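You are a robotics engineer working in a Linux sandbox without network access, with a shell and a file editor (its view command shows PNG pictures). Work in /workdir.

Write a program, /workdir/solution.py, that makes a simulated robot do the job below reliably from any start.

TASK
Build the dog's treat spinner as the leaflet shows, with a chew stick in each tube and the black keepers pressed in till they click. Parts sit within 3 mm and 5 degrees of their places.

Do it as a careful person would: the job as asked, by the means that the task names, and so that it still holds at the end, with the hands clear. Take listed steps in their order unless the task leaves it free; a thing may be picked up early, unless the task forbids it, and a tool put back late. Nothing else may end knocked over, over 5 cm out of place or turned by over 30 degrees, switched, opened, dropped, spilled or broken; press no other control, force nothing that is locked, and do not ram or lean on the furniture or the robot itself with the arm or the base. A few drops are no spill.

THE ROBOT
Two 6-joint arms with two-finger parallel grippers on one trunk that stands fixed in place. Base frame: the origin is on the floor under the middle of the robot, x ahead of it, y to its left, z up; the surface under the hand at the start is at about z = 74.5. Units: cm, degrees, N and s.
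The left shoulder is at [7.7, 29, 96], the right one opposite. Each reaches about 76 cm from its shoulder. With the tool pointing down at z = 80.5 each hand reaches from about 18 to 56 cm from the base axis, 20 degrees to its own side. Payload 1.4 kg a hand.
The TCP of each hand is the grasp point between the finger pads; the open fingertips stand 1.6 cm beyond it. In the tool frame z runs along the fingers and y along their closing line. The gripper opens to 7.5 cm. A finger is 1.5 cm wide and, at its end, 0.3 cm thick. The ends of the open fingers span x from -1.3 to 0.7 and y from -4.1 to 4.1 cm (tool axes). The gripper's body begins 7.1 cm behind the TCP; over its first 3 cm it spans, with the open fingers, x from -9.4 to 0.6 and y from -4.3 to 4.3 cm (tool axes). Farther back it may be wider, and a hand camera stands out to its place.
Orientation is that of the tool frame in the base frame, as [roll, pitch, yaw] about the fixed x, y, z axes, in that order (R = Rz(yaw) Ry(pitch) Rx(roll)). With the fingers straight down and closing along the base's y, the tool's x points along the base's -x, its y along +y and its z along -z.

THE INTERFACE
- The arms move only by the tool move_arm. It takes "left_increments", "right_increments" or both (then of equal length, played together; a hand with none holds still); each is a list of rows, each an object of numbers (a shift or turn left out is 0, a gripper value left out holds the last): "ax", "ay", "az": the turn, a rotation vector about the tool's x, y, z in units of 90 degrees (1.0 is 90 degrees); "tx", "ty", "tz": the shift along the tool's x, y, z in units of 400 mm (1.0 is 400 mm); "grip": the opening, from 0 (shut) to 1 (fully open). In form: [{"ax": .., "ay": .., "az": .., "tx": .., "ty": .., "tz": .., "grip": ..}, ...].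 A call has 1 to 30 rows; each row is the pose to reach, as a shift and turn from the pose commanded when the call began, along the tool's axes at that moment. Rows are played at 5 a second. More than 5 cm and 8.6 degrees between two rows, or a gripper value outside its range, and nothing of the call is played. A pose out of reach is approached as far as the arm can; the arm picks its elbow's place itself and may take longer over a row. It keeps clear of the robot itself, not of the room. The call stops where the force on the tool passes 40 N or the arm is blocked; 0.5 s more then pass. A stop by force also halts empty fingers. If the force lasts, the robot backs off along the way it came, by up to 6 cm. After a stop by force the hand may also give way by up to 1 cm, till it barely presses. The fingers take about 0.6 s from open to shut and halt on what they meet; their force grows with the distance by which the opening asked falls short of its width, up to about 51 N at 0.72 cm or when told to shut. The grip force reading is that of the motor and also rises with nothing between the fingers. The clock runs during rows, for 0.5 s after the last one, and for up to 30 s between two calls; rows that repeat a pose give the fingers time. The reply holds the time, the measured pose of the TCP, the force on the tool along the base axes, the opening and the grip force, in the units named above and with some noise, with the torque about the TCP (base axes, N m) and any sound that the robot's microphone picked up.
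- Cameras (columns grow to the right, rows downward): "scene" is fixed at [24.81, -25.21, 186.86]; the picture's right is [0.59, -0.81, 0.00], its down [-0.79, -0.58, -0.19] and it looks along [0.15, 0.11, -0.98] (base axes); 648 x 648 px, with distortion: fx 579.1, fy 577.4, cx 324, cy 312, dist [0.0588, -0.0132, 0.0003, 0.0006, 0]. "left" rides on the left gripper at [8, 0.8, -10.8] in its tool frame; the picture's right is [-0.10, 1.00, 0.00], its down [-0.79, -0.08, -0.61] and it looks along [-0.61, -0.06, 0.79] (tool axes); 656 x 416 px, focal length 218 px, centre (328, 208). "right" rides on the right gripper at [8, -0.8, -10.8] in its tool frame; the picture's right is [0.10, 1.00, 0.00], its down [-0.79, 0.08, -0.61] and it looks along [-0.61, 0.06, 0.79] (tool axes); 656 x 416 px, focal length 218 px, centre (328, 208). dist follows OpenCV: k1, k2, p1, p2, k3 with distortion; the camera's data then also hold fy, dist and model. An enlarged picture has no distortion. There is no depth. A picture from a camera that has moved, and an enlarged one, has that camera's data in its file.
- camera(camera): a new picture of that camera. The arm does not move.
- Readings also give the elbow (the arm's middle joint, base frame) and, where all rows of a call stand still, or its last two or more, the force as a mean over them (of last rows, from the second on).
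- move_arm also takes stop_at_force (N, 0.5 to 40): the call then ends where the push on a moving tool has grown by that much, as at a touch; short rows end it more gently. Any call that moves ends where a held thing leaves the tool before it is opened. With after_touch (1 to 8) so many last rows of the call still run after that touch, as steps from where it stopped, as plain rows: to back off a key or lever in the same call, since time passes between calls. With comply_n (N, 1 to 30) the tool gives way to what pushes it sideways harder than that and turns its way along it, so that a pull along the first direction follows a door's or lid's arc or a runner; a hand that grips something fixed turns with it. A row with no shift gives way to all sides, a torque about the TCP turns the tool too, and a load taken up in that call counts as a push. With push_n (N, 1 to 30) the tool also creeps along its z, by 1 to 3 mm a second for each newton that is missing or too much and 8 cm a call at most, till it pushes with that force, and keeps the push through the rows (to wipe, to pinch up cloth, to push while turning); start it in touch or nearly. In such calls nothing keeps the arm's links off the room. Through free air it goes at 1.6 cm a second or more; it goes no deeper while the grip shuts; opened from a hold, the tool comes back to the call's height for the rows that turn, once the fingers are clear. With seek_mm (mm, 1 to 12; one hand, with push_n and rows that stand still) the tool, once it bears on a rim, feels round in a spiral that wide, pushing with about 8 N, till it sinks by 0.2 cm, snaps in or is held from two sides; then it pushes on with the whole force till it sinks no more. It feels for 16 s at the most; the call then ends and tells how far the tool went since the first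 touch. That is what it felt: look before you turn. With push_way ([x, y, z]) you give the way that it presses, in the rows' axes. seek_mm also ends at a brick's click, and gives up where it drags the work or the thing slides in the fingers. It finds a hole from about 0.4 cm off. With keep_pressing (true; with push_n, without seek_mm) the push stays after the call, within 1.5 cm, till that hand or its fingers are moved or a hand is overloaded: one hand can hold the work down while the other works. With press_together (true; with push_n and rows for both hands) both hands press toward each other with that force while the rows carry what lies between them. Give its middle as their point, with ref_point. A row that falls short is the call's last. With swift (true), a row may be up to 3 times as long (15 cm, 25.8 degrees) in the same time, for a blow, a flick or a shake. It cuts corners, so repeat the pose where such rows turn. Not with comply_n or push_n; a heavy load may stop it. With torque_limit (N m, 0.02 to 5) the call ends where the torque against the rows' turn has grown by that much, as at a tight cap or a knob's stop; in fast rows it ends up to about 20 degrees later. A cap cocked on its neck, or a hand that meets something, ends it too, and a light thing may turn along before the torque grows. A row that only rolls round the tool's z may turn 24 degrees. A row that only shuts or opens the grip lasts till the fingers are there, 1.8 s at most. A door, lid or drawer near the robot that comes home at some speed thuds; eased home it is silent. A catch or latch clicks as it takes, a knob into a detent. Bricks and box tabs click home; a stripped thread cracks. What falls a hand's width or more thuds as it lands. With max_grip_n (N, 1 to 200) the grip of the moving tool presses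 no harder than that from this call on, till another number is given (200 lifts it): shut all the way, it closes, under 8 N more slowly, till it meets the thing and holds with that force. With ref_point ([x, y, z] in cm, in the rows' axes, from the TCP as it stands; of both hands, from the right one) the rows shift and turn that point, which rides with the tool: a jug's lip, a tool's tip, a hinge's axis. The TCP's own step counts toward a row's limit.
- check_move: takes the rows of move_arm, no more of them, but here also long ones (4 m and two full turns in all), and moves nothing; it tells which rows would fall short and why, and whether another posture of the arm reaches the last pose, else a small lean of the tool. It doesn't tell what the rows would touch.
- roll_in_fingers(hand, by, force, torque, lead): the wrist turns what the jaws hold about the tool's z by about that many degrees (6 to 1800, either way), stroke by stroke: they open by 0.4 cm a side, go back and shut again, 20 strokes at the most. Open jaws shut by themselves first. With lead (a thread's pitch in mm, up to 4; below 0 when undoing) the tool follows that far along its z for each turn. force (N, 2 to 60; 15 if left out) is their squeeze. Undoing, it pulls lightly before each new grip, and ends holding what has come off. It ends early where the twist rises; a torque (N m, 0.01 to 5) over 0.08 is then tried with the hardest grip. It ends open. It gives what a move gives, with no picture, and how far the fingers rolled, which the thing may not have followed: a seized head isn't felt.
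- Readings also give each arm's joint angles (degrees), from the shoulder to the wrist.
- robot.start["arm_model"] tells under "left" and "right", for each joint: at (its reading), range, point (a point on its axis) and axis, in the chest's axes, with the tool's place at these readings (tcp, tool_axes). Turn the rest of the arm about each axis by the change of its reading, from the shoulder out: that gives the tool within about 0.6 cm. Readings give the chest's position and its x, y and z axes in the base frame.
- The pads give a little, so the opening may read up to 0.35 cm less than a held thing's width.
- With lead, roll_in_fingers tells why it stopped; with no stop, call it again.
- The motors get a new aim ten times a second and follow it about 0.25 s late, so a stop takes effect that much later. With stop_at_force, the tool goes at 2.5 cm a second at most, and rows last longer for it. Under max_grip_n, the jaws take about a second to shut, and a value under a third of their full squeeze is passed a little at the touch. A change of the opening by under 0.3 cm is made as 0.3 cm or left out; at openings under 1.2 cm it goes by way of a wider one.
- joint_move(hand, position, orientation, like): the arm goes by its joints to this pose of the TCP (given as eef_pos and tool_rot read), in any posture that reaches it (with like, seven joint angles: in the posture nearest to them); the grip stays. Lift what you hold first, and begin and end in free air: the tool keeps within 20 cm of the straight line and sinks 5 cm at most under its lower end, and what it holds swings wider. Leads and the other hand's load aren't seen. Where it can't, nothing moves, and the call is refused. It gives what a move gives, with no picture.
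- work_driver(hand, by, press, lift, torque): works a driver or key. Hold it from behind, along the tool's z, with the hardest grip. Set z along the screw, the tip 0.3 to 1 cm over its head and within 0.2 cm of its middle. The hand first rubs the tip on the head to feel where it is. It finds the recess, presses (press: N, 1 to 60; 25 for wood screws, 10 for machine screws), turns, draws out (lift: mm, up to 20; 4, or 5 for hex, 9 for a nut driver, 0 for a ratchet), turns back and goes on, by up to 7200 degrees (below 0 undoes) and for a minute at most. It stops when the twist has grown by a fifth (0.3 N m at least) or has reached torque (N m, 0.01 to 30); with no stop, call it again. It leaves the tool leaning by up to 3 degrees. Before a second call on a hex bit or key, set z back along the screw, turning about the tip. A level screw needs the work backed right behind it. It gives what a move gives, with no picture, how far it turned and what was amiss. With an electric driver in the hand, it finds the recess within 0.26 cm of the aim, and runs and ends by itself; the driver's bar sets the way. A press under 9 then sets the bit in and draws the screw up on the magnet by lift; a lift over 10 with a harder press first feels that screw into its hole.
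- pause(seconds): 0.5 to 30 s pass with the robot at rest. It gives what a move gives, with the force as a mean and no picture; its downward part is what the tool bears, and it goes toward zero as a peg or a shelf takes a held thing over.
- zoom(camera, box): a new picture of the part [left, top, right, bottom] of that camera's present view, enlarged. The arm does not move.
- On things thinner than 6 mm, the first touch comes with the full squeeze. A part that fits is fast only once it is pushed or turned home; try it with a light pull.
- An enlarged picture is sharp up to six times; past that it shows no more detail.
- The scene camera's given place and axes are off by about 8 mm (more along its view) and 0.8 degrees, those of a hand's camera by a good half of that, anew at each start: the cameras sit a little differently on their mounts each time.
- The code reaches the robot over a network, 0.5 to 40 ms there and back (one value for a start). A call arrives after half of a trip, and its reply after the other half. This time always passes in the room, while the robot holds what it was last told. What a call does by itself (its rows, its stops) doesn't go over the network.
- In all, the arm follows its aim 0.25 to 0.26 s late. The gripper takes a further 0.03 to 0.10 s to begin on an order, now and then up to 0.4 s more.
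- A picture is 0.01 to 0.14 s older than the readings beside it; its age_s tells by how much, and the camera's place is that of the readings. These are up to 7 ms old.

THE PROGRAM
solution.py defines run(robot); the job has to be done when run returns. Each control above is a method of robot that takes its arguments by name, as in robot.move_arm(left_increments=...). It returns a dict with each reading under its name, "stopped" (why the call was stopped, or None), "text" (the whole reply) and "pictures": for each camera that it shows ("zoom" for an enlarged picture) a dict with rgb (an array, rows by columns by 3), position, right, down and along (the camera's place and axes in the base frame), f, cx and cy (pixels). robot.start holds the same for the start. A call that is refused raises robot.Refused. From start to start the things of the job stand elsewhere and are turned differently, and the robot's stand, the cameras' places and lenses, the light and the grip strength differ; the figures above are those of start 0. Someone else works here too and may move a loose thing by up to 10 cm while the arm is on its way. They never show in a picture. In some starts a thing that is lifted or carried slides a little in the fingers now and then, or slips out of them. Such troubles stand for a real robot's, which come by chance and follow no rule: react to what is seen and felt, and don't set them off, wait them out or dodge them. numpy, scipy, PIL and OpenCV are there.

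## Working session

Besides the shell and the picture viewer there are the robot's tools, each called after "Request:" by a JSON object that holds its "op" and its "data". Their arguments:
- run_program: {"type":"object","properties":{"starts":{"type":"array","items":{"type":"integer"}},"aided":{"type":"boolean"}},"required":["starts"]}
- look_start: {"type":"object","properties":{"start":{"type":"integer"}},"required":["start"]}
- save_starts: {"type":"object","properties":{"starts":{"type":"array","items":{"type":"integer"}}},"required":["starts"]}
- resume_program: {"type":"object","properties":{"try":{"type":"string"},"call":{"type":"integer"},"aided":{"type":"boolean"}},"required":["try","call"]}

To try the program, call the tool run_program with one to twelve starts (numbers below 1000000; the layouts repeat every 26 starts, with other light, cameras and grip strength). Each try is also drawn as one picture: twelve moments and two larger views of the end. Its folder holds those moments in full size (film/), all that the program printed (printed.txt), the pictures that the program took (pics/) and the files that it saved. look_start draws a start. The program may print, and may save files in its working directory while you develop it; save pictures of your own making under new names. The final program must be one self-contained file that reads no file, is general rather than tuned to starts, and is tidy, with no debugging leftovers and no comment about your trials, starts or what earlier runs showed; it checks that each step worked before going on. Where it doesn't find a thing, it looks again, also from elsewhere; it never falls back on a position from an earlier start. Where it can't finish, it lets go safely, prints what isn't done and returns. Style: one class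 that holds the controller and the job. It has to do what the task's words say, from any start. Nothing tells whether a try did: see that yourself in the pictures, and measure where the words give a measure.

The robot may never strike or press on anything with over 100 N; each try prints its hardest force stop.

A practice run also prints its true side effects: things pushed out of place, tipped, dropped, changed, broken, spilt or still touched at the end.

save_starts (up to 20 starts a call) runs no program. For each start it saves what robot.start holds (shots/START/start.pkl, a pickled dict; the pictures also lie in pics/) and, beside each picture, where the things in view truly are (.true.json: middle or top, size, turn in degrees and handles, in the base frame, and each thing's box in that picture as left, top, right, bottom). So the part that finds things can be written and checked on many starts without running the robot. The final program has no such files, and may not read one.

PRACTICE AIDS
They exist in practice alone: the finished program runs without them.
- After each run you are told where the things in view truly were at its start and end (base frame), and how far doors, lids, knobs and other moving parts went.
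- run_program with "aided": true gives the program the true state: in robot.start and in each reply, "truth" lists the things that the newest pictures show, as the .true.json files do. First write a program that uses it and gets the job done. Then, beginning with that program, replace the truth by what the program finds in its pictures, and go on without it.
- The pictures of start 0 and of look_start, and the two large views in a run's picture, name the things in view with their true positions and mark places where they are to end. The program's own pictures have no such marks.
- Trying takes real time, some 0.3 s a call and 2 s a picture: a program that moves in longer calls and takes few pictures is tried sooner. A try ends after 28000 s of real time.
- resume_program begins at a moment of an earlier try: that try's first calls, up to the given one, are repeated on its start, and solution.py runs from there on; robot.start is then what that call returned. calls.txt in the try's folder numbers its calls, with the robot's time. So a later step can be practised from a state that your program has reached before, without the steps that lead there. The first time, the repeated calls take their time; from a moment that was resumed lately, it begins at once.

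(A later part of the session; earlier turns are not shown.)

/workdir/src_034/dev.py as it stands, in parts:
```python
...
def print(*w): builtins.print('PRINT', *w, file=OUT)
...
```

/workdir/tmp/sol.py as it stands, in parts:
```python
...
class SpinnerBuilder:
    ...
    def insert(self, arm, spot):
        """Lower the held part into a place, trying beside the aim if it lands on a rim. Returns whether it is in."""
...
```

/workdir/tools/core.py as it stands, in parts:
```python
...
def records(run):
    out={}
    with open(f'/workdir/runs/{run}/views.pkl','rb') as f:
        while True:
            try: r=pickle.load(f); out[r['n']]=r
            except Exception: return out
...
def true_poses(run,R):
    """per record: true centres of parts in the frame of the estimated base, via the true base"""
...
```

Request:
{"op": "run_program", "data": {"starts": [2005,2010,2015,2047,2075]}}

```text
start 2005: the program ran to its end; ended at 954 s after 812 calls; force stops 0; side effects: none; picture: runs/035_start2005/film.png
truly, at the start (base frame, cm): forked post middle [45.8, 37.1, 77.4], turned 180.0 degrees; forked post middle [41.7, 39.2, 81.5], turned -90.0 degrees; forked post middle [32.5, 43.4, 77.3], turned -6.0 degrees; forked post middle [29.1, 31.9, 76.2], turned 8.0 degrees; treat tube middle [50.8, -26.4, 80.0], turned -116.0 degrees; chew stick middle [33.2, -13.5, 80.1], turned -90.0 degrees; treat tube middle [45.9, -16.2, 80.0], turned 145.0 degrees; chew stick middle [33.2, -20.5, 80.1], turned -90.0 degrees; treat tube middle [33.6, -35.4, 79.2], turned -148.0 degrees; chew stick middle [33.2, -27.5, 80.1], turned -90.0 degrees; axle keeper middle [25.6, 44.3, 75.4], turned 173.0 degrees; axle keeper middle [45.5, 41.8, 76.2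], turned -10.0 degrees; axle keeper middle [41.6, 24.3, 76.2], turned 76.0 degrees; axle keeper middle [32.8, 17.3, 76.2], turned 138.0 degrees; spinner base middle [45.7, 7.5, 76.4], turned -90.0 degrees; spinner work board middle [45.7, 7.5, 75.9], turned -90.0 degrees
truly, at the end (base frame, cm): forked post middle [45.7, 4.4, 82.1], turned -90.0 degrees; forked post middle [45.7, -1.8, 82.1], turned 90.0 degrees; forked post middle [45.7, 10.6, 82.1], turned -90.0 degrees; forked post middle [45.7, 16.8, 82.1], turned -90.0 degrees; treat tube middle [45.7, 13.7, 84.6], turned -89.0 degrees; chew stick middle [45.8, 13.7, 86.1], turned -61.0 degrees; treat tube middle [45.7, 7.6, 84.6], turned -91.0 degrees; chew stick middle [45.7, 7.6, 86.1], turned -89.0 degrees; treat tube middle [45.7, 1.3, 84.6], turned -89.0 degrees; chew stick middle [45.8, 1.3, 86.1], turned -2.0 degrees; axle keeper middle [45.7, -1.8, 88.5], turned -90.0 degrees; axle keeper middle [45.7, 4.4, 88.5], turned -90.0 degrees; axle keeper middle [45.7, 16.8, 88.5], turned 90.0 degrees; axle keeper middle [45.7, 10.6, 88.5], turned 90.0 degrees; tea towel middle [20.0, 85.2, 88.2], its own corners [[3.3, 96.5, 88.0], [3.5, 96.1, 88.2], [4.2, 96.2, 88.3], [4.6, 96.2, 88.6]], 27% lying open
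The keeper is not where it was.
The spinner is built.

start 2010: the program ran to its end; ended at 838 s after 736 calls; force stops 0; side effects: none; picture: runs/035_start2010/film.png
truly, at the start (base frame, cm): forked post middle [57.6, 38.7, 76.2], turned -94.0 degrees; forked post middle [46.1, 33.0, 77.9], turned -145.0 degrees; forked post middle [60.7, 48.6, 76.2], turned -86.0 degrees; forked post middle [41.7, 23.4, 76.8], turned 90.0 degrees; treat tube middle [60.4, -32.1, 80.0], turned -11.0 degrees; chew stick middle [43.2, -13.5, 80.1], turned -90.0 degrees; treat tube middle [42.3, 1.2, 80.0], turned -101.0 degrees; chew stick middle [43.2, -20.5, 80.1], turned -90.0 degrees; treat tube middle [60.5, -21.1, 80.0], turned 62.0 degrees; chew stick middle [43.2, -27.5, 80.1], turned -90.0 degrees; axle keeper middle [37.2, 39.7, 75.4], turned 164.0 degrees; axle keeper middle [42.0, 17.2, 76.2], turned -119.0 degrees; axle keeper middle [40.8, 8.8, 76.2], turned 15.0 degrees; axle keeper middle [57.3, 28.8, 76.2], turned -102.0 degrees; tea towel middle [30.0, 85.2, 88.2], its own corners [[13.3, 96.5, 88.0], [13.5, 96.1, 88.2], [14.2, 96.2, 88.3], [14.6, 96.2, 88.6]], 27% lying open; ironing board middle [20.0, 85.0, 43.9], turned 0.0 degrees
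truly, at the end (base frame, cm): forked post middle [55.7, 10.6, 82.1], turned -90.0 degrees; forked post middle [55.7, -1.8, 82.1], turned 90.0 degrees; forked post middle [55.7, 16.8, 82.1], turned -90.0 degrees; forked post middle [55.7, 4.4, 82.1], turned -90.0 degrees; treat tube middle [55.7, 13.7, 84.6], turned -90.0 degrees; chew stick middle [55.6, 13.7, 86.1], turned -61.0 degrees; treat tube middle [55.7, 7.4, 84.6], turned -90.0 degrees; chew stick middle [55.6, 7.6, 86.1], turned -89.0 degrees; treat tube middle [55.7, 1.3, 84.6], turned 91.0 degrees; chew stick middle [55.8, 1.2, 86.1], turned -17.0 degrees; axle keeper middle [55.7, 10.6, 88.5], turned 90.0 degrees; axle keeper middle [55.7, 4.4, 88.5], turned 90.0 degrees; axle keeper middle [55.7, -1.8, 88.5], turned -90.0 degrees; axle keeper middle [55.7, 16.8, 88.5], turned 90.0 degrees; tea towel middle [30.0, 85.2, 88.2], its own corners [[13.3, 96.5, 88.0], [13.5, 96.1, 88.2], [14.2, 96.2, 88.3], [14.6, 96.2, 88.6]], 27% lying open
The spinner is built.

start 2015: the program ran to its end; ended at 1680 s after 1308 calls; force stops 0; side effects: none; picture: runs/035_start2015/film.png
truly, at the start (base frame, cm): forked post middle [42.3, 19.1, 76.2], turned 80.0 degrees; forked post middle [45.6, 8.5, 76.2], turned -172.0 degrees; forked post middle [55.3, 19.6, 76.2], turned -36.0 degrees; forked post middle [35.9, 3.6, 76.2], turned 1.0 degrees; treat tube middle [35.4, -48.1, 80.0], turned -158.0 degrees; chew stick middle [38.2, -28.5, 80.1], turned -90.0 degrees; treat tube middle [37.3, -22.1, 80.0], turned 35.0 degrees; chew stick middle [38.2, -35.5, 80.1], turned -90.0 degrees; treat tube middle [49.0, -34.6, 80.0], turned -40.0 degrees; chew stick middle [38.2, -42.5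, 80.1], turned -90.0 degrees; axle keeper middle [31.4, 14.7, 75.7], turned -168.0 degrees; axle keeper middle [52.3, 34.1, 76.0], turned 90.0 degrees; axle keeper middle [36.3, 34.9, 75.9], turned 90.0 degrees; axle keeper middle [34.8, -3.7, 76.2], turned 171.0 degrees; tea towel middle [25.0, 70.2, 88.2], its own corners [[8.3, 81.5, 88.0], [8.5, 81.1, 88.2], [9.2, 81.2, 88.3], [9.6, 81.2, 88.6]], 27% lying open; spinner base middle [50.7, -7.5, 76.4], turned -90.0 degrees
truly, at the end (base frame, cm): forked post middle [50.7, 1.8, 82.1], turned 90.0 degrees; forked post middle [50.7, -10.6, 82.1], turned -90.0 degrees; forked post middle [50.7, -4.4, 82.1], turned -89.0 degrees; forked post middle [50.7, -16.8, 82.1], turned 90.0 degrees; treat tube middle [50.7, -1.4, 84.6], turned 90.0 degrees; chew stick middle [50.8, -7.5, 86.1], turned -121.0 degrees; treat tube middle [50.7, -7.6, 84.6], turned 90.0 degrees; chew stick middle [50.7, -1.3, 86.1], turned -104.0 degrees; treat tube middle [50.7, -13.7, 84.6], turned 91.0 degrees; chew stick middle [50.7, -13.8, 86.1], turned 30.0 degrees; axle keeper middle [50.7, 1.8, 88.5], turned -90.0 degrees; axle keeper middle [50.7, -4.4, 88.5], turned 91.0 degrees; axle keeper middle [50.7, -10.6, 88.5], turned 90.0 degrees; axle keeper middle [50.7, -16.8, 88.5], turned -91.0 degrees; tea towel middle [25.0, 70.2, 88.2], its own corners [[8.3, 81.5, 88.0], [8.5, 81.1, 88.2], [9.2, 81.2, 88.3], [9.6, 81.2, 88.6]], 27% lying open; ironing board middle [15.0, 70.0, 43.9], turned 0.0 degrees
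The post is not where it was.
The keeper is not where it was.
Stopped: stopped in row 4 (right hand): the held thing left the tool; the commanded pose is now the measured one
The tube is not where it was.
Stopped: stopped in row 7 (right hand): the held thing left the tool; the commanded pose is now the measured one
The tube is not where it was.
The keeper is not where it was.
The spinner is built.

start 2047: the program ran to its end; ended at 1435 s after 1166 calls; force stops 0; side effects: none; picture: runs/035_start2047/film.png
truly, at the start (base frame, cm): forked post middle [44.7, 39.4, 76.1], turned -90.0 degrees; forked post middle [44.6, 6.0, 76.2], turned -23.0 degrees; forked post middle [62.8, 33.1, 76.2], turned 67.0 degrees; forked post middle [56.4, 36.6, 77.8], turned -80.0 degrees; treat tube middle [59.7, -41.8, 80.0], turned 12.0 degrees; chew stick middle [48.2, -23.5, 80.1], turned -90.0 degrees; treat tube middle [46.1, -15.3, 80.0], turned -161.0 degrees; chew stick middle [48.2, -30.5, 80.1], turned -90.0 degrees; treat tube middle [54.6, -33.5, 80.0], turned -126.0 degrees; chew stick middle [48.2, -37.5, 80.1], turned -90.0 degrees; axle keeper middle [43.4, 32.3, 76.2], turned 179.0 degrees; axle keeper middle [66.4, 27.1, 76.2], turned 84.0 degrees; axle keeper middle [47.2, -0.6, 76.2], turned -99.0 degrees; axle keeper middle [43.0, 18.5, 76.0], turned 180.0 degrees; spinner work board middle [60.7, -2.5, 75.9], turned -90.0 degrees; spinner base middle [60.7, -2.5, 76.4], turned -90.0 degrees
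truly, at the end (base frame, cm): forked post middle [60.7, -11.8, 82.1], turned 90.0 degrees; forked post middle [60.7, -5.6, 82.1], turned -90.0 degrees; forked post middle [60.7, 6.8, 82.1], turned -90.0 degrees; forked post middle [60.7, 0.6, 82.1], turned -90.0 degrees; treat tube middle [60.7, 3.8, 84.6], turned -90.0 degrees; chew stick middle [60.8, 3.7, 86.1], turned -73.0 degrees; treat tube middle [60.8, -2.5, 84.6], turned -90.0 degrees; chew stick middle [60.7, -2.5, 86.1], turned -90.0 degrees; treat tube middle [60.8, -8.8, 84.6], turned -90.0 degrees; chew stick middle [60.7, -8.8, 86.1], turned 169.0 degrees; axle keeper middle [60.7, -5.6, 88.5], turned 90.0 degrees; axle keeper middle [60.7, 6.8, 88.5], turned 90.0 degrees; axle keeper middle [60.7, -11.8, 88.5], turned 90.0 degrees; axle keeper middle [60.7, 0.6, 88.5], turned 90.0 degrees; tea towel middle [35.0, 75.2, 88.2], its own corners [[18.3, 86.5, 88.0], [18.5, 86.1, 88.2], [19.2, 86.2, 88.3], [19.6, 86.2, 88.6]], 27% lying open; ironing board middle [25.0, 75.0, 43.9], turned 0.0 degrees
Stopped: stopped in row 24 (left hand): the held thing left the tool; the commanded pose is now the measured one
The keeper is not where it was.
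The keeper is not where it was.
The keeper is not where it was.
Stopped: stopped in row 7 (left hand): the held thing left the tool; the commanded pose is now the measured one
The keeper is not where it was.
Stopped: stopped in row 9 (right hand): the held thing left the tool; the commanded pose is now the measured one
The stick is not where it was.
The spinner is built.

start 2075: the program ran to its end; ended at 1504 s after 1234 calls; force stops 0; side effects: none; picture: runs/035_start2075/film.png
truly, at the start (base frame, cm): forked post middle [45.3, 14.1, 77.0], turned 180.0 degrees; forked post middle [42.2, 21.9, 75.9], turned 0.0 degrees; forked post middle [46.0, -3.6, 76.2], turned -11.0 degrees; forked post middle [63.5, 10.7, 76.2], turned -148.0 degrees; treat tube middle [49.4, -55.3, 76.4], turned 169.0 degrees; chew stick middle [48.2, -28.5, 80.1], turned -90.0 degrees; treat tube middle [45.2, -10.7, 80.0], turned -131.0 degrees; chew stick middle [48.2, -35.5, 80.1], turned -90.0 degrees; treat tube middle [59.6, -34.8, 80.0], turned -69.0 degrees; chew stick middle [48.2, -42.5, 80.1], turned -90.0 degrees; axle keeper middle [44.0, 4.9, 76.2], turned -164.0 degrees; axle keeper middle [66.1, 24.5, 76.2], turned -46.0 degrees; axle keeper middle [45.4, 10.2, 76.2], turned 107.0 degrees; axle keeper middle [52.6, 22.4, 76.2], turned 160.0 degrees; tea towel middle [35.0, 70.2, 88.2], its own corners [[18.3, 81.5, 88.0], [18.5, 81.1, 88.2], [19.2, 81.2, 88.3], [19.6, 81.2, 88.6]], 27% lying open; ironing board middle [25.0, 70.0, 43.9], turned 0.0 degrees
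truly, at the end (base frame, cm): forked post middle [60.7, -4.4, 82.1], turned 90.0 degrees; forked post middle [60.7, -10.6, 82.1], turned -91.0 degrees; forked post middle [60.7, -16.8, 82.1], turned 90.0 degrees; forked post middle [60.7, 1.8, 82.1], turned -90.0 degrees; treat tube middle [60.8, -1.3, 84.6], turned -90.0 degrees; chew stick middle [60.6, -13.7, 86.1], turned 145.0 degrees; treat tube middle [60.6, -7.5, 84.7], turned -90.0 degrees; chew stick middle [60.9, -7.4, 86.1], turned -60.0 degrees; treat tube middle [60.8, -13.7, 84.6], turned 90.0 degrees; chew stick middle [60.5, -1.6, 86.1], turned -73.0 degrees; axle keeper middle [60.7, -10.6, 88.5], turned 89.0 degrees; axle keeper middle [60.7, -4.4, 88.5], turned 90.0 degrees; axle keeper middle [60.7, -16.8, 88.5], turned 90.0 degrees; axle keeper middle [60.7, 1.8, 88.5], turned 91.0 degrees; tea towel middle [35.0, 70.2, 88.2], its own corners [[18.3, 81.5, 88.0], [18.5, 81.1, 88.2], [19.2, 81.2, 88.3], [19.6, 81.2, 88.6]], 27% lying open; ironing board middle [25.0, 70.0, 43.9], turned 0.0 degrees
Stopped: stopped in row 4 (right hand): the held thing left the tool; the commanded pose is now the measured one
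The tube is not where it was.
Stopped: stopped in row 8 (right hand): the held thing left the tool; the commanded pose is now the measured one
The tube is not where it was.
The tube is not where it was.
The tube is not where it was.
Stopped: stopped in row 4 (right hand): the held thing left the tool; the commanded pose is now the measured one
The keeper is not where it was.
The spinner is built.
```

```bash
cd /workdir && python3 tools/last.py 035; cat tools/last.py
```

```text
import sys,glob,cv2,numpy as np,os,json
ims=[]
for run in sorted(glob.glob('/workdir/runs/'+sys.argv[1]+'*')):
    fs=sorted(glob.glob(run+'/pics/*_zoom.png'),key=lambda f:int(os.path.basename(f).split('_')[0]))
    f=fs[-2]; im=cv2.imread(f); h,w=im.shape[:2]
    im=cv2.resize(im[:int(h*.62),int(w*.25):int(w*.75)],(520,410),interpolation=cv2.INTER_CUBIC)
    cv2.putText(im,run.split('start')[-1],(3,20),0,0.7,(0,255,0),2); ims.append(im)
while len(ims)%3: ims.append(0*ims[0])
cv2.imwrite('/workdir/tmp/last.png',np.vstack([np.hstack(ims[i:i+3]) for i in range(0,len(ims),3)]))
```

View /workdir/tmp/last.png

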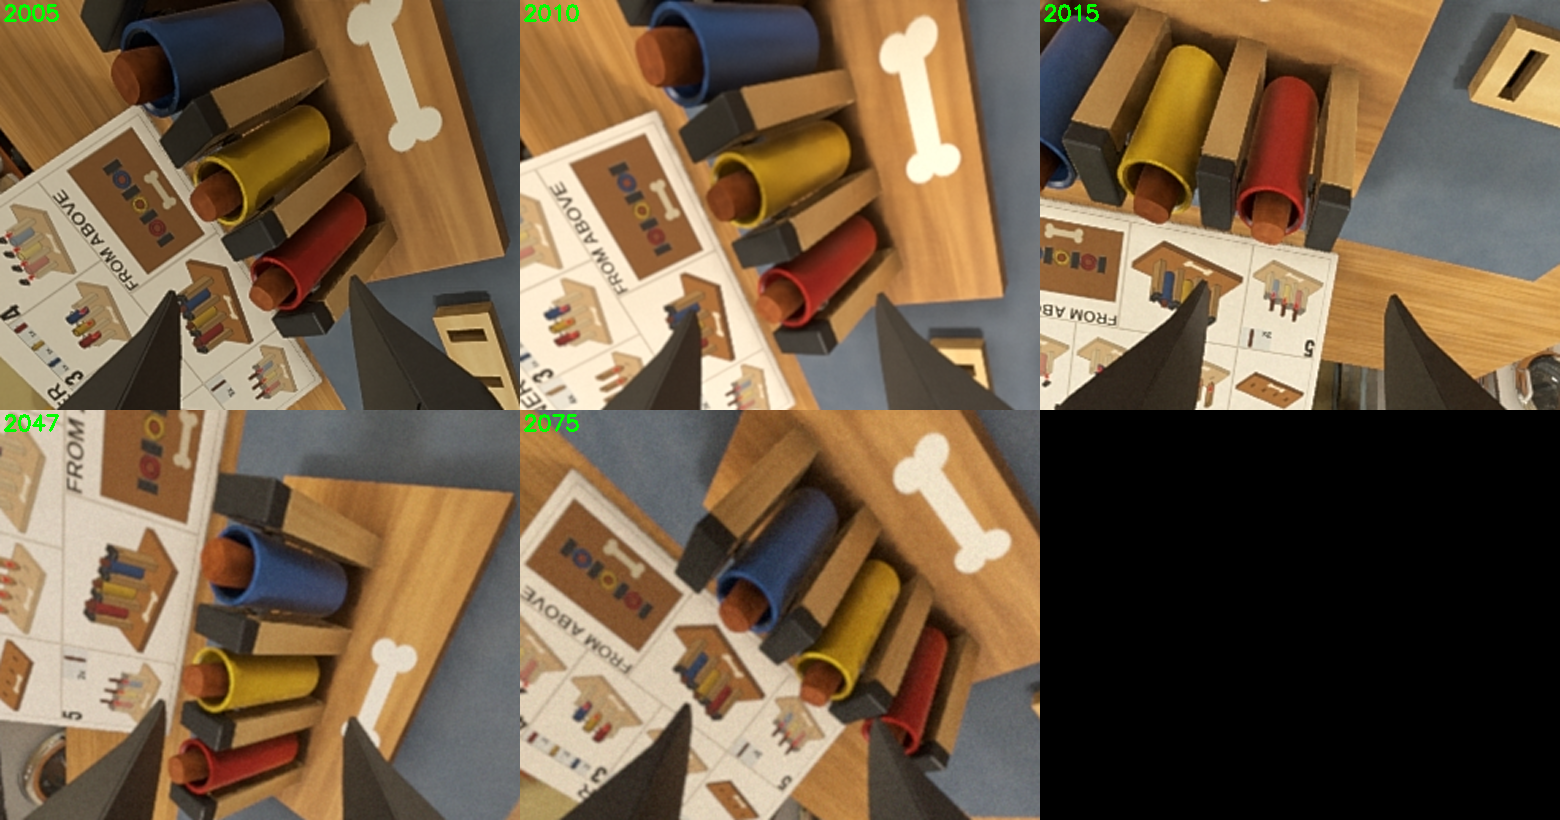

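Request:
{"op": "run_program", "data": {"starts": [2006,2011,2020,2030,2052]}}

```text
start 2006: the program ran to its end; ended at 960 s after 791 calls; force stops 0; side effects: none; picture: runs/036_start2006/film.png
truly, at the start (base frame, cm): forked post middle [49.3, 39.5, 76.2], turned -72.0 degrees; forked post middle [50.3, 29.5, 76.2], turned 17.0 degrees; forked post middle [28.5, 16.2, 76.2], turned 0.0 degrees; forked post middle [28.1, 8.8, 76.1], turned 0.0 degrees; treat tube middle [47.2, -34.3, 80.0], turned 180.0 degrees; chew stick middle [33.2, -18.5, 80.1], turned -90.0 degrees; treat tube middle [45.2, -16.1, 80.0], turned -149.0 degrees; chew stick middle [33.2, -25.5, 80.1], turned -90.0 degrees; treat tube middle [40.4, -24.4, 80.0], turned 88.0 degrees; chew stick middle [33.2, -32.5, 80.1], turned -90.0 degrees; axle keeper middle [47.1, 33.4, 76.2], turned -24.0 degrees; axle keeper middle [32.1, 44.9, 75.9], turned 90.0 degrees; axle keeper middle [34.0, 1.5, 76.2], turned -20.0 degrees; axle keeper middle [48.5, 24.7, 76.2], turned 49.0 degrees; spinner base middle [45.7, 2.5, 76.4], turned -90.0 degrees; spinner work board middle [45.7, 2.5, 75.9], turned -90.0 degrees
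truly, at the end (base frame, cm): forked post middle [45.7, -0.6, 82.1], turned -90.0 degrees; forked post middle [45.7, 11.8, 82.1], turned -90.0 degrees; forked post middle [45.7, 5.6, 82.1], turned -90.0 degrees; forked post middle [45.7, -6.8, 82.1], turned 90.0 degrees; treat tube middle [45.7, 8.7, 84.6], turned -90.0 degrees; chew stick middle [45.9, 8.8, 86.1], turned -107.0 degrees; treat tube middle [45.7, 2.5, 84.6], turned -90.0 degrees; chew stick middle [45.8, 2.6, 86.1], turned -119.0 degrees; treat tube middle [45.7, -3.7, 84.6], turned 90.0 degrees; chew stick middle [45.7, -3.7, 86.1], turned -119.0 degrees; axle keeper middle [45.7, 11.8, 88.5], turned 90.0 degrees; axle keeper middle [45.7, -0.6, 88.5], turned -89.0 degrees; axle keeper middle [45.7, -6.8, 88.5], turned -90.0 degrees; axle keeper middle [45.7, 5.6, 88.5], turned 90.0 degrees
The post is not where it was.
The post is not where it was.
Stopped: stopped in row 10 (left hand): the held thing left the tool; the commanded pose is now the measured one
The keeper is not where it was.
The spinner is built.

start 2011: the program ran to its end; ended at 1360 s after 1197 calls; force stops 0; side effects: none; picture: runs/036_start2011/film.png
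truly, at the start (base frame, cm): forked post middle [60.7, 15.0, 76.2], turned 28.0 degrees; forked post middle [60.9, 25.1, 76.2], turned -3.0 degrees; forked post middle [57.7, 27.0, 78.0], turned -149.0 degrees; forked post middle [39.1, 0.1, 76.2], turned -16.0 degrees; treat tube middle [59.7, -34.1, 80.0], turned -84.0 degrees; chew stick middle [43.2, -28.5, 80.1], turned -90.0 degrees; treat tube middle [41.3, -14.7, 80.0], turned -172.0 degrees; chew stick middle [43.2, -35.5, 80.1], turned -90.0 degrees; treat tube middle [55.0, -46.1, 80.0], turned -165.0 degrees; chew stick middle [43.2, -42.5, 80.1], turned -90.0 degrees; axle keeper middle [56.1, 30.8, 76.2], turned 81.0 degrees; axle keeper middle [39.8, 34.9, 75.4], turned 99.0 degrees; axle keeper middle [47.4, 17.3, 76.2], turned 15.0 degrees; axle keeper middle [42.9, 7.3, 76.2], turned 10.0 degrees; tea towel middle [30.0, 70.2, 88.2], its own corners [[13.3, 81.5, 88.0], [13.5, 81.1, 88.2], [14.2, 81.2, 88.3], [14.6, 81.2, 88.6]], 27% lying open; ironing board middle [20.0, 70.0, 43.9], turned 0.0 degrees
truly, at the end (base frame, cm): forked post middle [55.7, 1.8, 82.1], turned -90.0 degrees; forked post middle [55.7, -4.4, 82.1], turned -90.0 degrees; forked post middle [55.7, -10.6, 82.1], turned 90.0 degrees; forked post middle [55.7, -16.8, 82.1], turned 90.0 degrees; treat tube middle [55.6, -1.2, 84.6], turned 90.0 degrees; chew stick middle [55.7, -7.5, 86.1], turned -104.0 degrees; treat tube middle [55.7, -7.5, 84.6], turned -89.0 degrees; chew stick middle [55.7, -1.2, 86.1], turned -29.0 degrees; treat tube middle [55.8, -13.7, 84.6], turned -90.0 degrees; chew stick middle [55.7, -13.6, 86.1], turned -69.0 degrees; axle keeper middle [55.7, 1.8, 88.5], turned 90.0 degrees; axle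 keeper middle [55.7, -4.4, 88.5], turned 90.0 degrees; axle keeper middle [55.7, -10.6, 88.5], turned 90.0 degrees; axle keeper middle [55.7, -16.8, 88.5], turned -90.0 degrees; tea towel middle [30.0, 70.2, 88.2], its own corners [[13.3, 81.5, 88.0], [13.5, 81.1, 88.2], [14.2, 81.2, 88.3], [14.6, 81.2, 88.6]], 27% lying open; ironing board middle [20.0, 70.0, 43.9], turned 0.0 degrees
The post is not where it was.
The keeper is not where it was.
The keeper is not where it was.
Stopped: stopped in row 10 (right hand): the held thing left the tool; the commanded pose is now the measured one
The stick is not where it was.
The spinner is built.

start 2020: the program ran to its end; ended at 1094 s after 953 calls; force stops 0; side effects: none; picture: runs/036_start2020/film.png
truly, at the start (base frame, cm): forked post middle [50.4, 33.0, 81.5], turned 167.0 degrees; forked post middle [52.9, 24.6, 76.2], turned -68.0 degrees; forked post middle [54.8, 15.3, 76.2], turned 12.0 degrees; forked post middle [38.2, 12.5, 77.4], turned -35.0 degrees; treat tube middle [35.3, -50.8, 76.4], turned 176.0 degrees; chew stick middle [38.2, -23.5, 80.1], turned -90.0 degrees; treat tube middle [34.1, -9.3, 80.0], turned 118.0 degrees; chew stick middle [38.2, -30.5, 80.1], turned -90.0 degrees; treat tube middle [54.1, -28.6, 80.0], turned 132.0 degrees; chew stick middle [38.2, -37.5, 80.1], turned -90.0 degrees; axle keeper middle [43.1, 33.9, 76.2], turned -23.0 degrees; axle keeper middle [32.6, 19.0, 75.8], turned -178.0 degrees; axle keeper middle [38.2, 23.7, 76.6], turned -90.0 degrees; axle keeper middle [36.7, 13.9, 76.2], turned -79.0 degrees; tea towel middle [25.0, 75.2, 88.2], its own corners [[8.3, 86.5, 88.0], [8.5, 86.1, 88.2], [9.2, 86.2, 88.3], [9.6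, 86.2, 88.6]], 27% lying open; ironing board middle [15.0, 75.0, 43.9], turned 0.0 degrees
truly, at the end (base frame, cm): forked post middle [50.7, -11.8, 82.1], turned -90.0 degrees; forked post middle [50.7, -5.6, 82.1], turned -90.0 degrees; forked post middle [50.7, 0.6, 82.1], turned -90.0 degrees; forked post middle [50.7, 6.8, 82.1], turned 90.0 degrees; treat tube middle [50.7, 3.7, 84.6], turned -90.0 degrees; chew stick middle [50.7, 3.7, 86.1], turned -91.0 degrees; treat tube middle [50.8, -2.4, 84.6], turned 90.0 degrees; chew stick middle [50.7, -8.6, 86.1], turned -121.0 degrees; treat tube middle [50.7, -8.7, 84.6], turned -90.0 degrees; chew stick middle [50.7, -2.7, 86.1], turned 2.0 degrees; axle keeper middle [50.7, 0.6, 88.5], turned 90.0 degrees; axle keeper middle [50.7, -11.8, 88.5], turned -90.0 degrees; axle keeper middle [50.7, -5.6, 88.5], turned -90.0 degrees; axle keeper middle [50.7, 6.8, 88.5], turned 90.0 degrees; tea towel middle [25.0, 75.2, 88.2], its own corners [[8.3, 86.5, 88.0], [8.5, 86.1, 88.2], [9.2, 86.2, 88.3], [9.6, 86.2, 88.6]], 27% lying open; ironing board middle [15.0, 75.0, 43.9], turned 0.0 degrees
Stopped: stopped in row 4 (left hand): the held thing left the tool; the commanded pose is now the measured one
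The keeper is not where it was.
The spinner is built.

start 2030: the program ran to its end; ended at 1238 s after 1043 calls; force stops 0; side effects: none; picture: runs/036_start2030/film.png
truly, at the start (base frame, cm): forked post middle [44.7, 38.4, 76.9], turned 0.0 degrees; forked post middle [64.6, 41.4, 76.2], turned -73.0 degrees; forked post middle [49.1, 44.6, 75.9], turned -90.0 degrees; forked post middle [55.5, 19.5, 77.1], turned -89.0 degrees; treat tube middle [64.5, -28.8, 80.0], turned 15.0 degrees; chew stick middle [48.2, -18.5, 80.1], turned -90.0 degrees; treat tube middle [54.1, -22.6, 80.0], turned 3.0 degrees; chew stick middle [48.2, -25.5, 80.1], turned -90.0 degrees; treat tube middle [55.5, -36.5, 80.0], turned -149.0 degrees; chew stick middle [48.2, -32.5, 80.1], turned -90.0 degrees; axle keeper middle [49.3, 15.8, 76.2], turned 7.0 degrees; axle keeper middle [43.4, 34.6, 76.2], turned 180.0 degrees; axle keeper middle [43.8, 10.2, 76.2], turned -174.0 degrees; axle keeper middle [66.9, 27.3, 76.2], turned -20.0 degrees; spinner work board middle [60.7, 2.5, 75.9], turned -90.0 degrees; spinner base middle [60.7, 2.5, 76.4], turned -90.0 degrees
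truly, at the end (base frame, cm): forked post middle [60.7, -6.8, 82.1], turned 91.0 degrees; forked post middle [60.7, 11.8, 82.1], turned 90.0 degrees; forked post middle [60.7, -0.6, 82.1], turned 90.0 degrees; forked post middle [60.7, 5.6, 82.1], turned 90.0 degrees; treat tube middle [60.7, 8.7, 84.6], turned -90.0 degrees; chew stick middle [60.7, 8.6, 86.1], turned -90.0 degrees; treat tube middle [60.7, 2.5, 84.6], turned 90.0 degrees; chew stick middle [60.8, 2.4, 86.1], turned -17.0 degrees; treat tube middle [60.8, -3.7, 84.6], turned -90.0 degrees; chew stick middle [60.5, -3.9, 86.1], turned -91.0 degrees; axle keeper middle [60.7, -6.8, 88.5], turned -89.0 degrees; axle keeper middle [60.7, -0.6, 88.5], turned 90.0 degrees; axle keeper middle [60.7, 11.8, 88.5], turned 90.0 degrees; axle keeper middle [60.7, 5.6, 88.5], turned 90.0 degrees; ironing board middle [25.0, 80.0, 43.9], turned 0.0 degrees
Stopped: stopped in row 4 (right hand): the held thing left the tool; the commanded pose is now the measured one
The tube is not where it was.
The spinner is built.

start 2052: the program ran to its end; ended at 1281 s after 1090 calls; force stops 0; side effects: none; picture: runs/036_start2052/film.png
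truly, at the start (base frame, cm): forked post middle [45.6, 34.8, 77.7], turned -93.0 degrees; forked post middle [66.1, 42.7, 76.2], turned -52.0 degrees; forked post middle [64.8, 32.0, 76.2], turned -41.0 degrees; forked post middle [49.3, 8.2, 81.5], turned -21.0 degrees; treat tube middle [56.0, -28.8, 80.0], turned 111.0 degrees; chew stick middle [48.2, -18.5, 80.1], turned -90.0 degrees; treat tube middle [47.6, -10.5, 80.0], turned -14.0 degrees; chew stick middle [48.2, -25.5, 80.1], turned -90.0 degrees; treat tube middle [64.9, -33.0, 80.0], turned 97.0 degrees; chew stick middle [48.2, -32.5, 80.1], turned -90.0 degrees; axle keeper middle [47.3, 45.7, 75.7], turned 61.0 degrees; axle keeper middle [57.8, 44.8, 75.9], turned 90.0 degrees; axle keeper middle [44.4, 31.5, 76.2], turned 50.0 degrees; axle keeper middle [41.2, 38.4, 75.4], turned -171.0 degrees; tea towel middle [35.0, 80.2, 88.2], its own corners [[18.3, 91.5, 88.0], [18.5, 91.1, 88.2], [19.2, 91.2, 88.3], [19.6, 91.2, 88.6]], 27% lying open; ironing board middle [25.0, 80.0, 43.9], turned 0.0 degrees
truly, at the end (base frame, cm): forked post middle [60.7, -0.6, 82.1], turned 90.0 degrees; forked post middle [60.7, 5.6, 82.1], turned -90.0 degrees; forked post middle [60.7, 11.8, 82.1], turned 90.0 degrees; forked post middle [60.7, -6.8, 82.1], turned -90.0 degrees; treat tube middle [60.7, 8.7, 84.6], turned 90.0 degrees; chew stick middle [60.7, 8.7, 86.1], turned -92.0 degrees; treat tube middle [60.7, 2.5, 84.6], turned 90.0 degrees; chew stick middle [60.8, 2.6, 86.1], turned -15.0 degrees; treat tube middle [60.8, -3.8, 84.6], turned -90.0 degrees; chew stick middle [60.8, -3.7, 86.1], turned -89.0 degrees; axle keeper middle [60.7, 5.6, 88.5], turned -90.0 degrees; axle keeper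 middle [60.7, -0.6, 88.5], turned 90.0 degrees; axle keeper middle [60.7, -6.8, 88.5], turned -90.0 degrees; axle keeper middle [60.7, 11.8, 88.5], turned 90.0 degrees; tea towel middle [35.0, 80.2, 88.2], its own corners [[18.3, 91.5, 88.0], [18.5, 91.1, 88.2], [19.2, 91.2, 88.3], [19.6, 91.2, 88.6]], 27% lying open; ironing board middle [25.0, 80.0, 43.9], turned 0.0 degrees
The post is not where it was.
The keeper is not where it was.
The spinner is built.
```

```bash
cd /workdir && cp solution.py solution_036.py && cp -r src src_036 && python3 tools/last.py 036; ls runs/036_start2030 runs/036_start2030/film
```

```text
runs/036_start2030:
calls.txt
film
film.png
pics
printed.txt
solution.py

runs/036_start2030/film:
00_0s.png
01_36s.png
02_104s.png
03_155s.png
04_219s.png
05_302s.png
06_421s.png
07_580s.png
08_804s.png
09_942s.png
10_1105s.png
11_1238s.png
```

View /workdir/tmp/last.png

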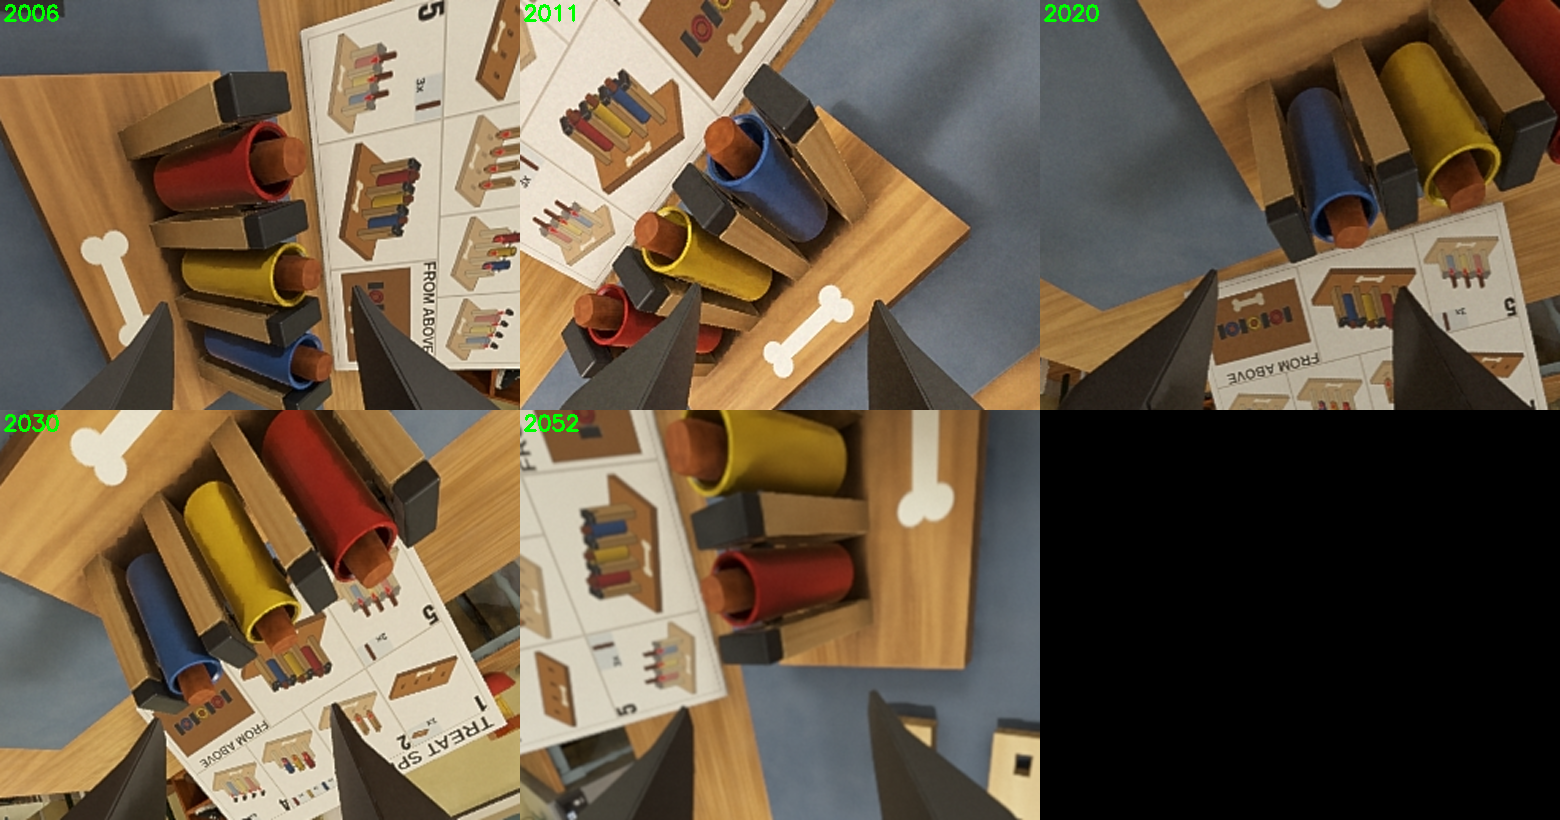

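View /workdir/runs/035_start2075/film.png

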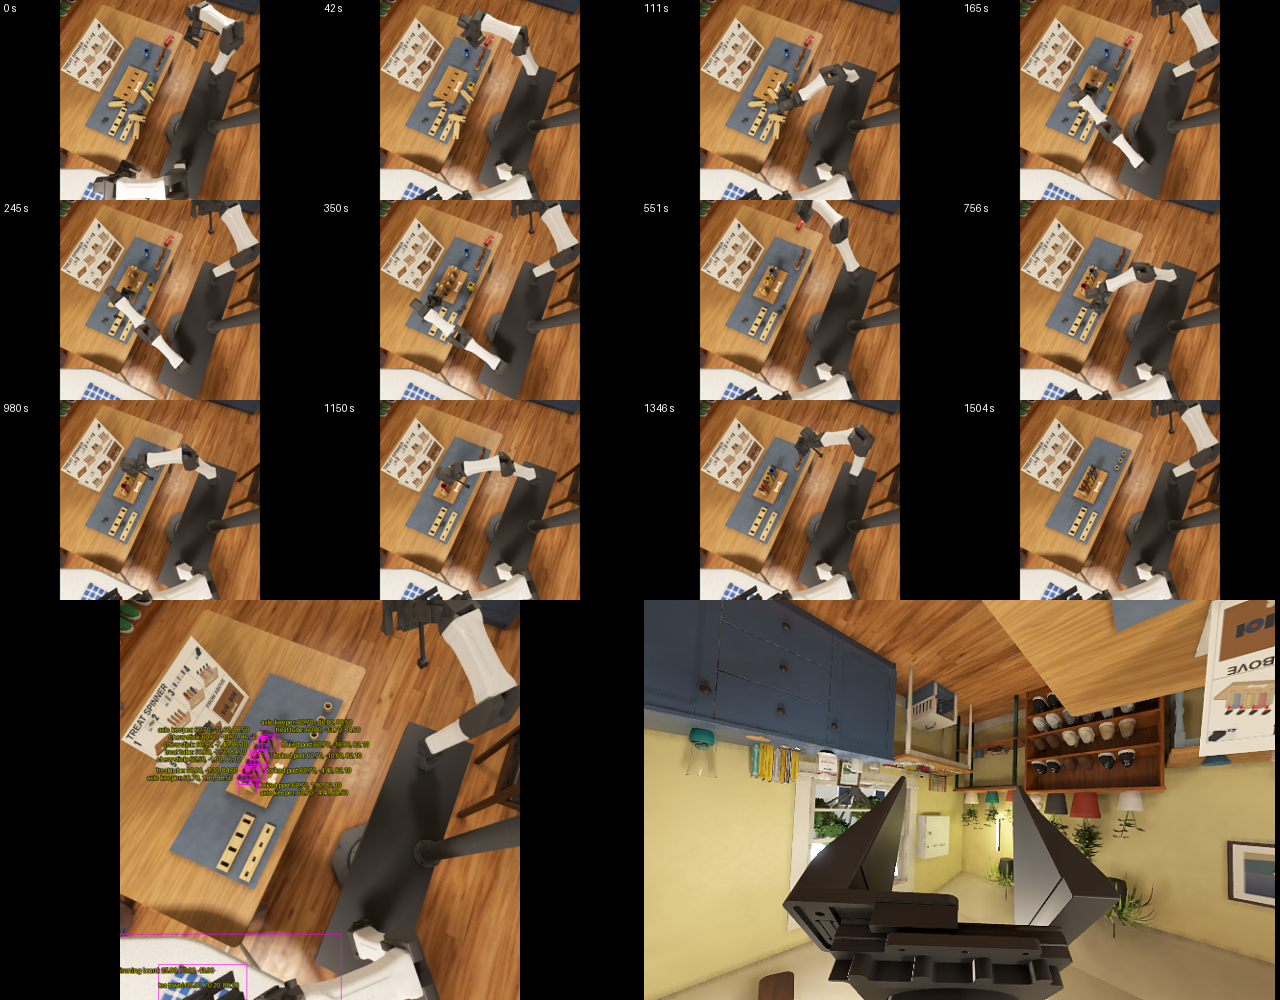

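```bash
cd /workdir && grep -n "IN_PLACE\|SWING_LIMIT\|^SNUG" -A1 src/2*.py src/40*.py | head -30; grep -n "stick" src/20_shapes.py src/25_grasps.py; cat > tmp/c6.py <<'E'
import sys; sys.path.insert(0,'/workdir/tools')
from core import *
import re
for run in sys.argv[1:]:
    R=records(run); TP=true_poses(run,R)
    f=f'/workdir/runs/{run}/log.txt'
    if not os.path.exists(f): f=f'/workdir/runs/{run}/printed.txt'
    for l in open(f):
        if 'INSPECT stick' in l:
            n=int(l.split()[0]); k=max(k for k in R if k<=n)
            print(run,l.strip())
            print('      ',[(np.round(c[:2]-R[k]['state'][4:6]-(0,6.2*np.round((c[1]-R[k]['state'][5])/6.2)),2).tolist(),round(c[1]/6.2),t.get('tilt')) for kind,c,t in TP[k] if kind=='stick' and c[2]>9])
E
python3 tmp/c6.py 034_start2021 034_start2023 034_start2026 034_start2049
```

```text
src/25_grasps.py:5:SNUG = {"post": (0.6, 0.6, 0.8, 6, 6, 6), "tube": (0.6, 0.6, 0.6, 7, 12, 7),
src/25_grasps.py-6-        "keeper": (0.4, 0.12, 0.65, 5, 6, 6), "stick": (1.0, 1.0, 0.9, 12, 12, 180)}
src/25_grasps.py:7:IN_PLACE = {"post": (0.35, 0.3, 0.3, 3, 3, 4), "tube": (0.35, 0.3, 0.3, 4, 4, 10),
src/25_grasps.py-8-            "keeper": (0.3, 0.3, 0.3, 5, 5, 5), "stick": (1.0, 1.0, 1.0, 15, 15, 180)}
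--
src/25_grasps.py:12:SWING_LIMIT = 4
src/25_grasps.py-13-PAD_POINT, FINGERTIP, KEEPER_TOP = 1.0 * Z, 1.5 * Z, 1.2
src/20_shapes.py:152:def stick_shape():
src/20_shapes.py:157:          "tube": tube_shape(), "stick": stick_shape()}
src/25_grasps.py:6:        "keeper": (0.4, 0.12, 0.65, 5, 6, 6), "stick": (1.0, 1.0, 0.9, 12, 12, 180)}
src/25_grasps.py:8:            "keeper": (0.3, 0.3, 0.3, 5, 5, 5), "stick": (1.0, 1.0, 1.0, 15, 15, 180)}
src/25_grasps.py:9:FOOT = {"post": -6.2, "tube": 2.1, "keeper": -1.2, "stick": -4.8}
src/25_grasps.py:11:VIEW_COSTS = {"post": (0, 1.5), "stick": (4, 0)}
src/25_grasps.py:18:    if kind == "stick":
src/25_grasps.py:60:        if kind in ("tube", "stick"):
src/25_grasps.py:117:                                  "stick": (TUBE_Y, 10.8, 8.1, 0.28, (0, 0, 9.8))}[kind]
034_start2021 1036 INSPECT stick True [0.95 0.91] [ 0.04 -0.06  0.01  0.14  0.11 -0.01]
       [([0.1, -0.1], 1, 1)]
034_start2021 1082 INSPECT stick True [0.89 0.81] [ 0.02  0.03  0.01 -0.06  0.07  0.  ]
       [([0.1, -0.1], 1, 1), ([0.1, 0.0], 0, 0)]
034_start2021 1135 INSPECT stick True [0.92 0.89] [ 0.03  0.17 -0.   -1.53  2.45  0.  ]
       [([0.1, -0.1], 1, 1), ([0.1, 0.0], 0, 1), ([0.2, 0.3], -1, 2)]
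034_start2021 1146 INSPECT stick True [0.92 0.81] [-0.01  0.02 -0.   -0.03  0.02  0.  ]
       [([0.1, -0.1], 1, 1), ([0.1, 0.0], 0, 1), ([0.2, 0.3], -1, 2)]
034_start2021 1158 INSPECT stick True [0.97 0.92] [ 0.03 -0.05  0.01  0.11  0.08  0.  ]
       [([0.1, -0.1], 1, 1), ([0.1, 0.0], 0, 1), ([0.2, 0.3], -1, 2)]
034_start2021 1170 INSPECT stick True [0.92 0.82] [ 0.03  0.1   0.01 -0.18  0.05  0.  ]
       [([0.1, -0.1], 1, 1), ([0.1, 0.0], 0, 1), ([0.2, 0.3], -1, 2)]
034_start2023 1000 INSPECT stick True [0.89 0.9 ] [ 0.02  0.05  0.01 -0.1   0.07 -0.03]
       [([0.1, 0.0], 1, 1)]
034_start2023 1049 INSPECT stick True [0.94 0.88] [ 0.02  0.03  0.01 -0.06  0.04 -0.01]
       [([0.1, 0.0], 0, 1), ([0.1, 0.0], 1, 1)]
034_start2023 1123 INSPECT stick True [0.85 0.89] [ 0.03  0.03  0.01 -0.05  0.08 -0.03]
       [([0.1, 0.0], 0, 1), ([0.1, 0.0], 1, 1), ([0.1, 0.0], -1, 0)]
034_start2023 1134 INSPECT stick True [0.92 0.91] [ 0.02  0.04  0.01 -0.07  0.04 -0.01]
       [([0.1, 0.0], 0, 1), ([0.1, 0.0], 1, 1), ([0.1, 0.0], -1, 0)]
034_start2023 1145 INSPECT stick True [0.93 0.92] [ 0.03  0.05  0.01 -0.1   0.08  0.  ]
       [([0.1, 0.0], 0, 1), ([0.1, 0.0], 1, 1), ([0.1, 0.0], -1, 0)]
034_start2023 1156 INSPECT stick True [0.82 0.89] [ 0.02  0.01  0.01 -0.01  0.07 -0.01]
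       [([0.1, 0.0], 0, 1), ([0.1, 0.0], 1, 1), ([0.1, 0.0], -1, 0)]
034_start2026 1047 INSPECT stick True [0.88 0.87] [-0.16  0.02 -0.16 -0.68 -2.44 -0.  ]
       [([-0.1, -0.0], 1, 4)]
034_start2026 1101 INSPECT stick True [0.97 0.94] [ 0.01 -0.01  0.    0.02  0.06 -0.  ]
       [([-0.1, -0.0], 1, 1), ([0.1, -0.1], 0, 1)]
034_start2026 1150 INSPECT stick True [0.94 0.88] [ 0.04  0.    0.01  0.    0.08 -0.01]
       [([-0.1, -0.0], 1, 0), ([0.1, -0.1], 0, 1), ([0.1, 0.0], -1, 1)]
034_start2026 1162 INSPECT stick True [0.92 0.87] [ 0.03  0.02  0.01 -0.02  0.08 -0.01]
       [([-0.1, -0.0], 1, 3), ([0.1, -0.1], 0, 1), ([0.1, 0.0], -1, 1)]
034_start2026 1174 INSPECT stick True [0.91 0.91] [0.04 0.   0.02 0.   0.1  0.  ]
       [([-0.1, -0.0], 1, 3), ([0.1, -0.1], 0, 1), ([0.1, 0.0], -1, 1)]
034_start2026 1186 INSPECT stick True [0.95 0.86] [-0.12  0.01 -0.14  0.13 -1.03 -0.22]
       [([-0.1, -0.0], 1, 3), ([0.1, -0.1], 0, 1), ([0.1, 0.0], -1, 1)]
034_start2049 898 INSPECT stick True [0.87 0.92] [-0.07  0.   -0.02  0.02 -0.15 -0.  ]
       [([-0.1, -0.1], 1, 0)]
034_start2049 948 INSPECT stick True [0.94 0.92] [-0.01  0.02 -0.   -0.02  0.01 -0.01]
       [([0.0, 0.0], 0, 1), ([0.0, -0.1], 1, 1)]
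034_start2049 999 INSPECT stick True [0.95 0.94] [-0.03 -0.01 -0.01  0.02 -0.08 -0.  ]
       [([0.0, 0.0], 0, 1), ([0.0, -0.1], 1, 1), ([-0.2, -0.1], -1, 2)]
034_start2049 1010 INSPECT stick True [0.94 0.94] [ 0.    0.01  0.   -0.01  0.03 -0.01]
       [([0.0, 0.0], 0, 1), ([0.0, -0.1], 1, 1), ([-0.2, -0.1], -1, 2)]
034_start2049 1021 INSPECT stick True [0.93 0.89] [-0.04 -0.   -0.01 -0.   -0.09 -0.02]
       [([0.0, 0.0], 0, 1), ([0.0, -0.1], 1, 1), ([-0.2, -0.1], -1, 2)]
034_start2049 1032 INSPECT stick True [0.91 0.94] [-0.05 -0.02 -0.02  0.07 -0.08  0.01]
       [([0.0, 0.0], 0, 1), ([0.0, -0.1], 1, 1), ([-0.2, -0.1], -1, 2)]
```

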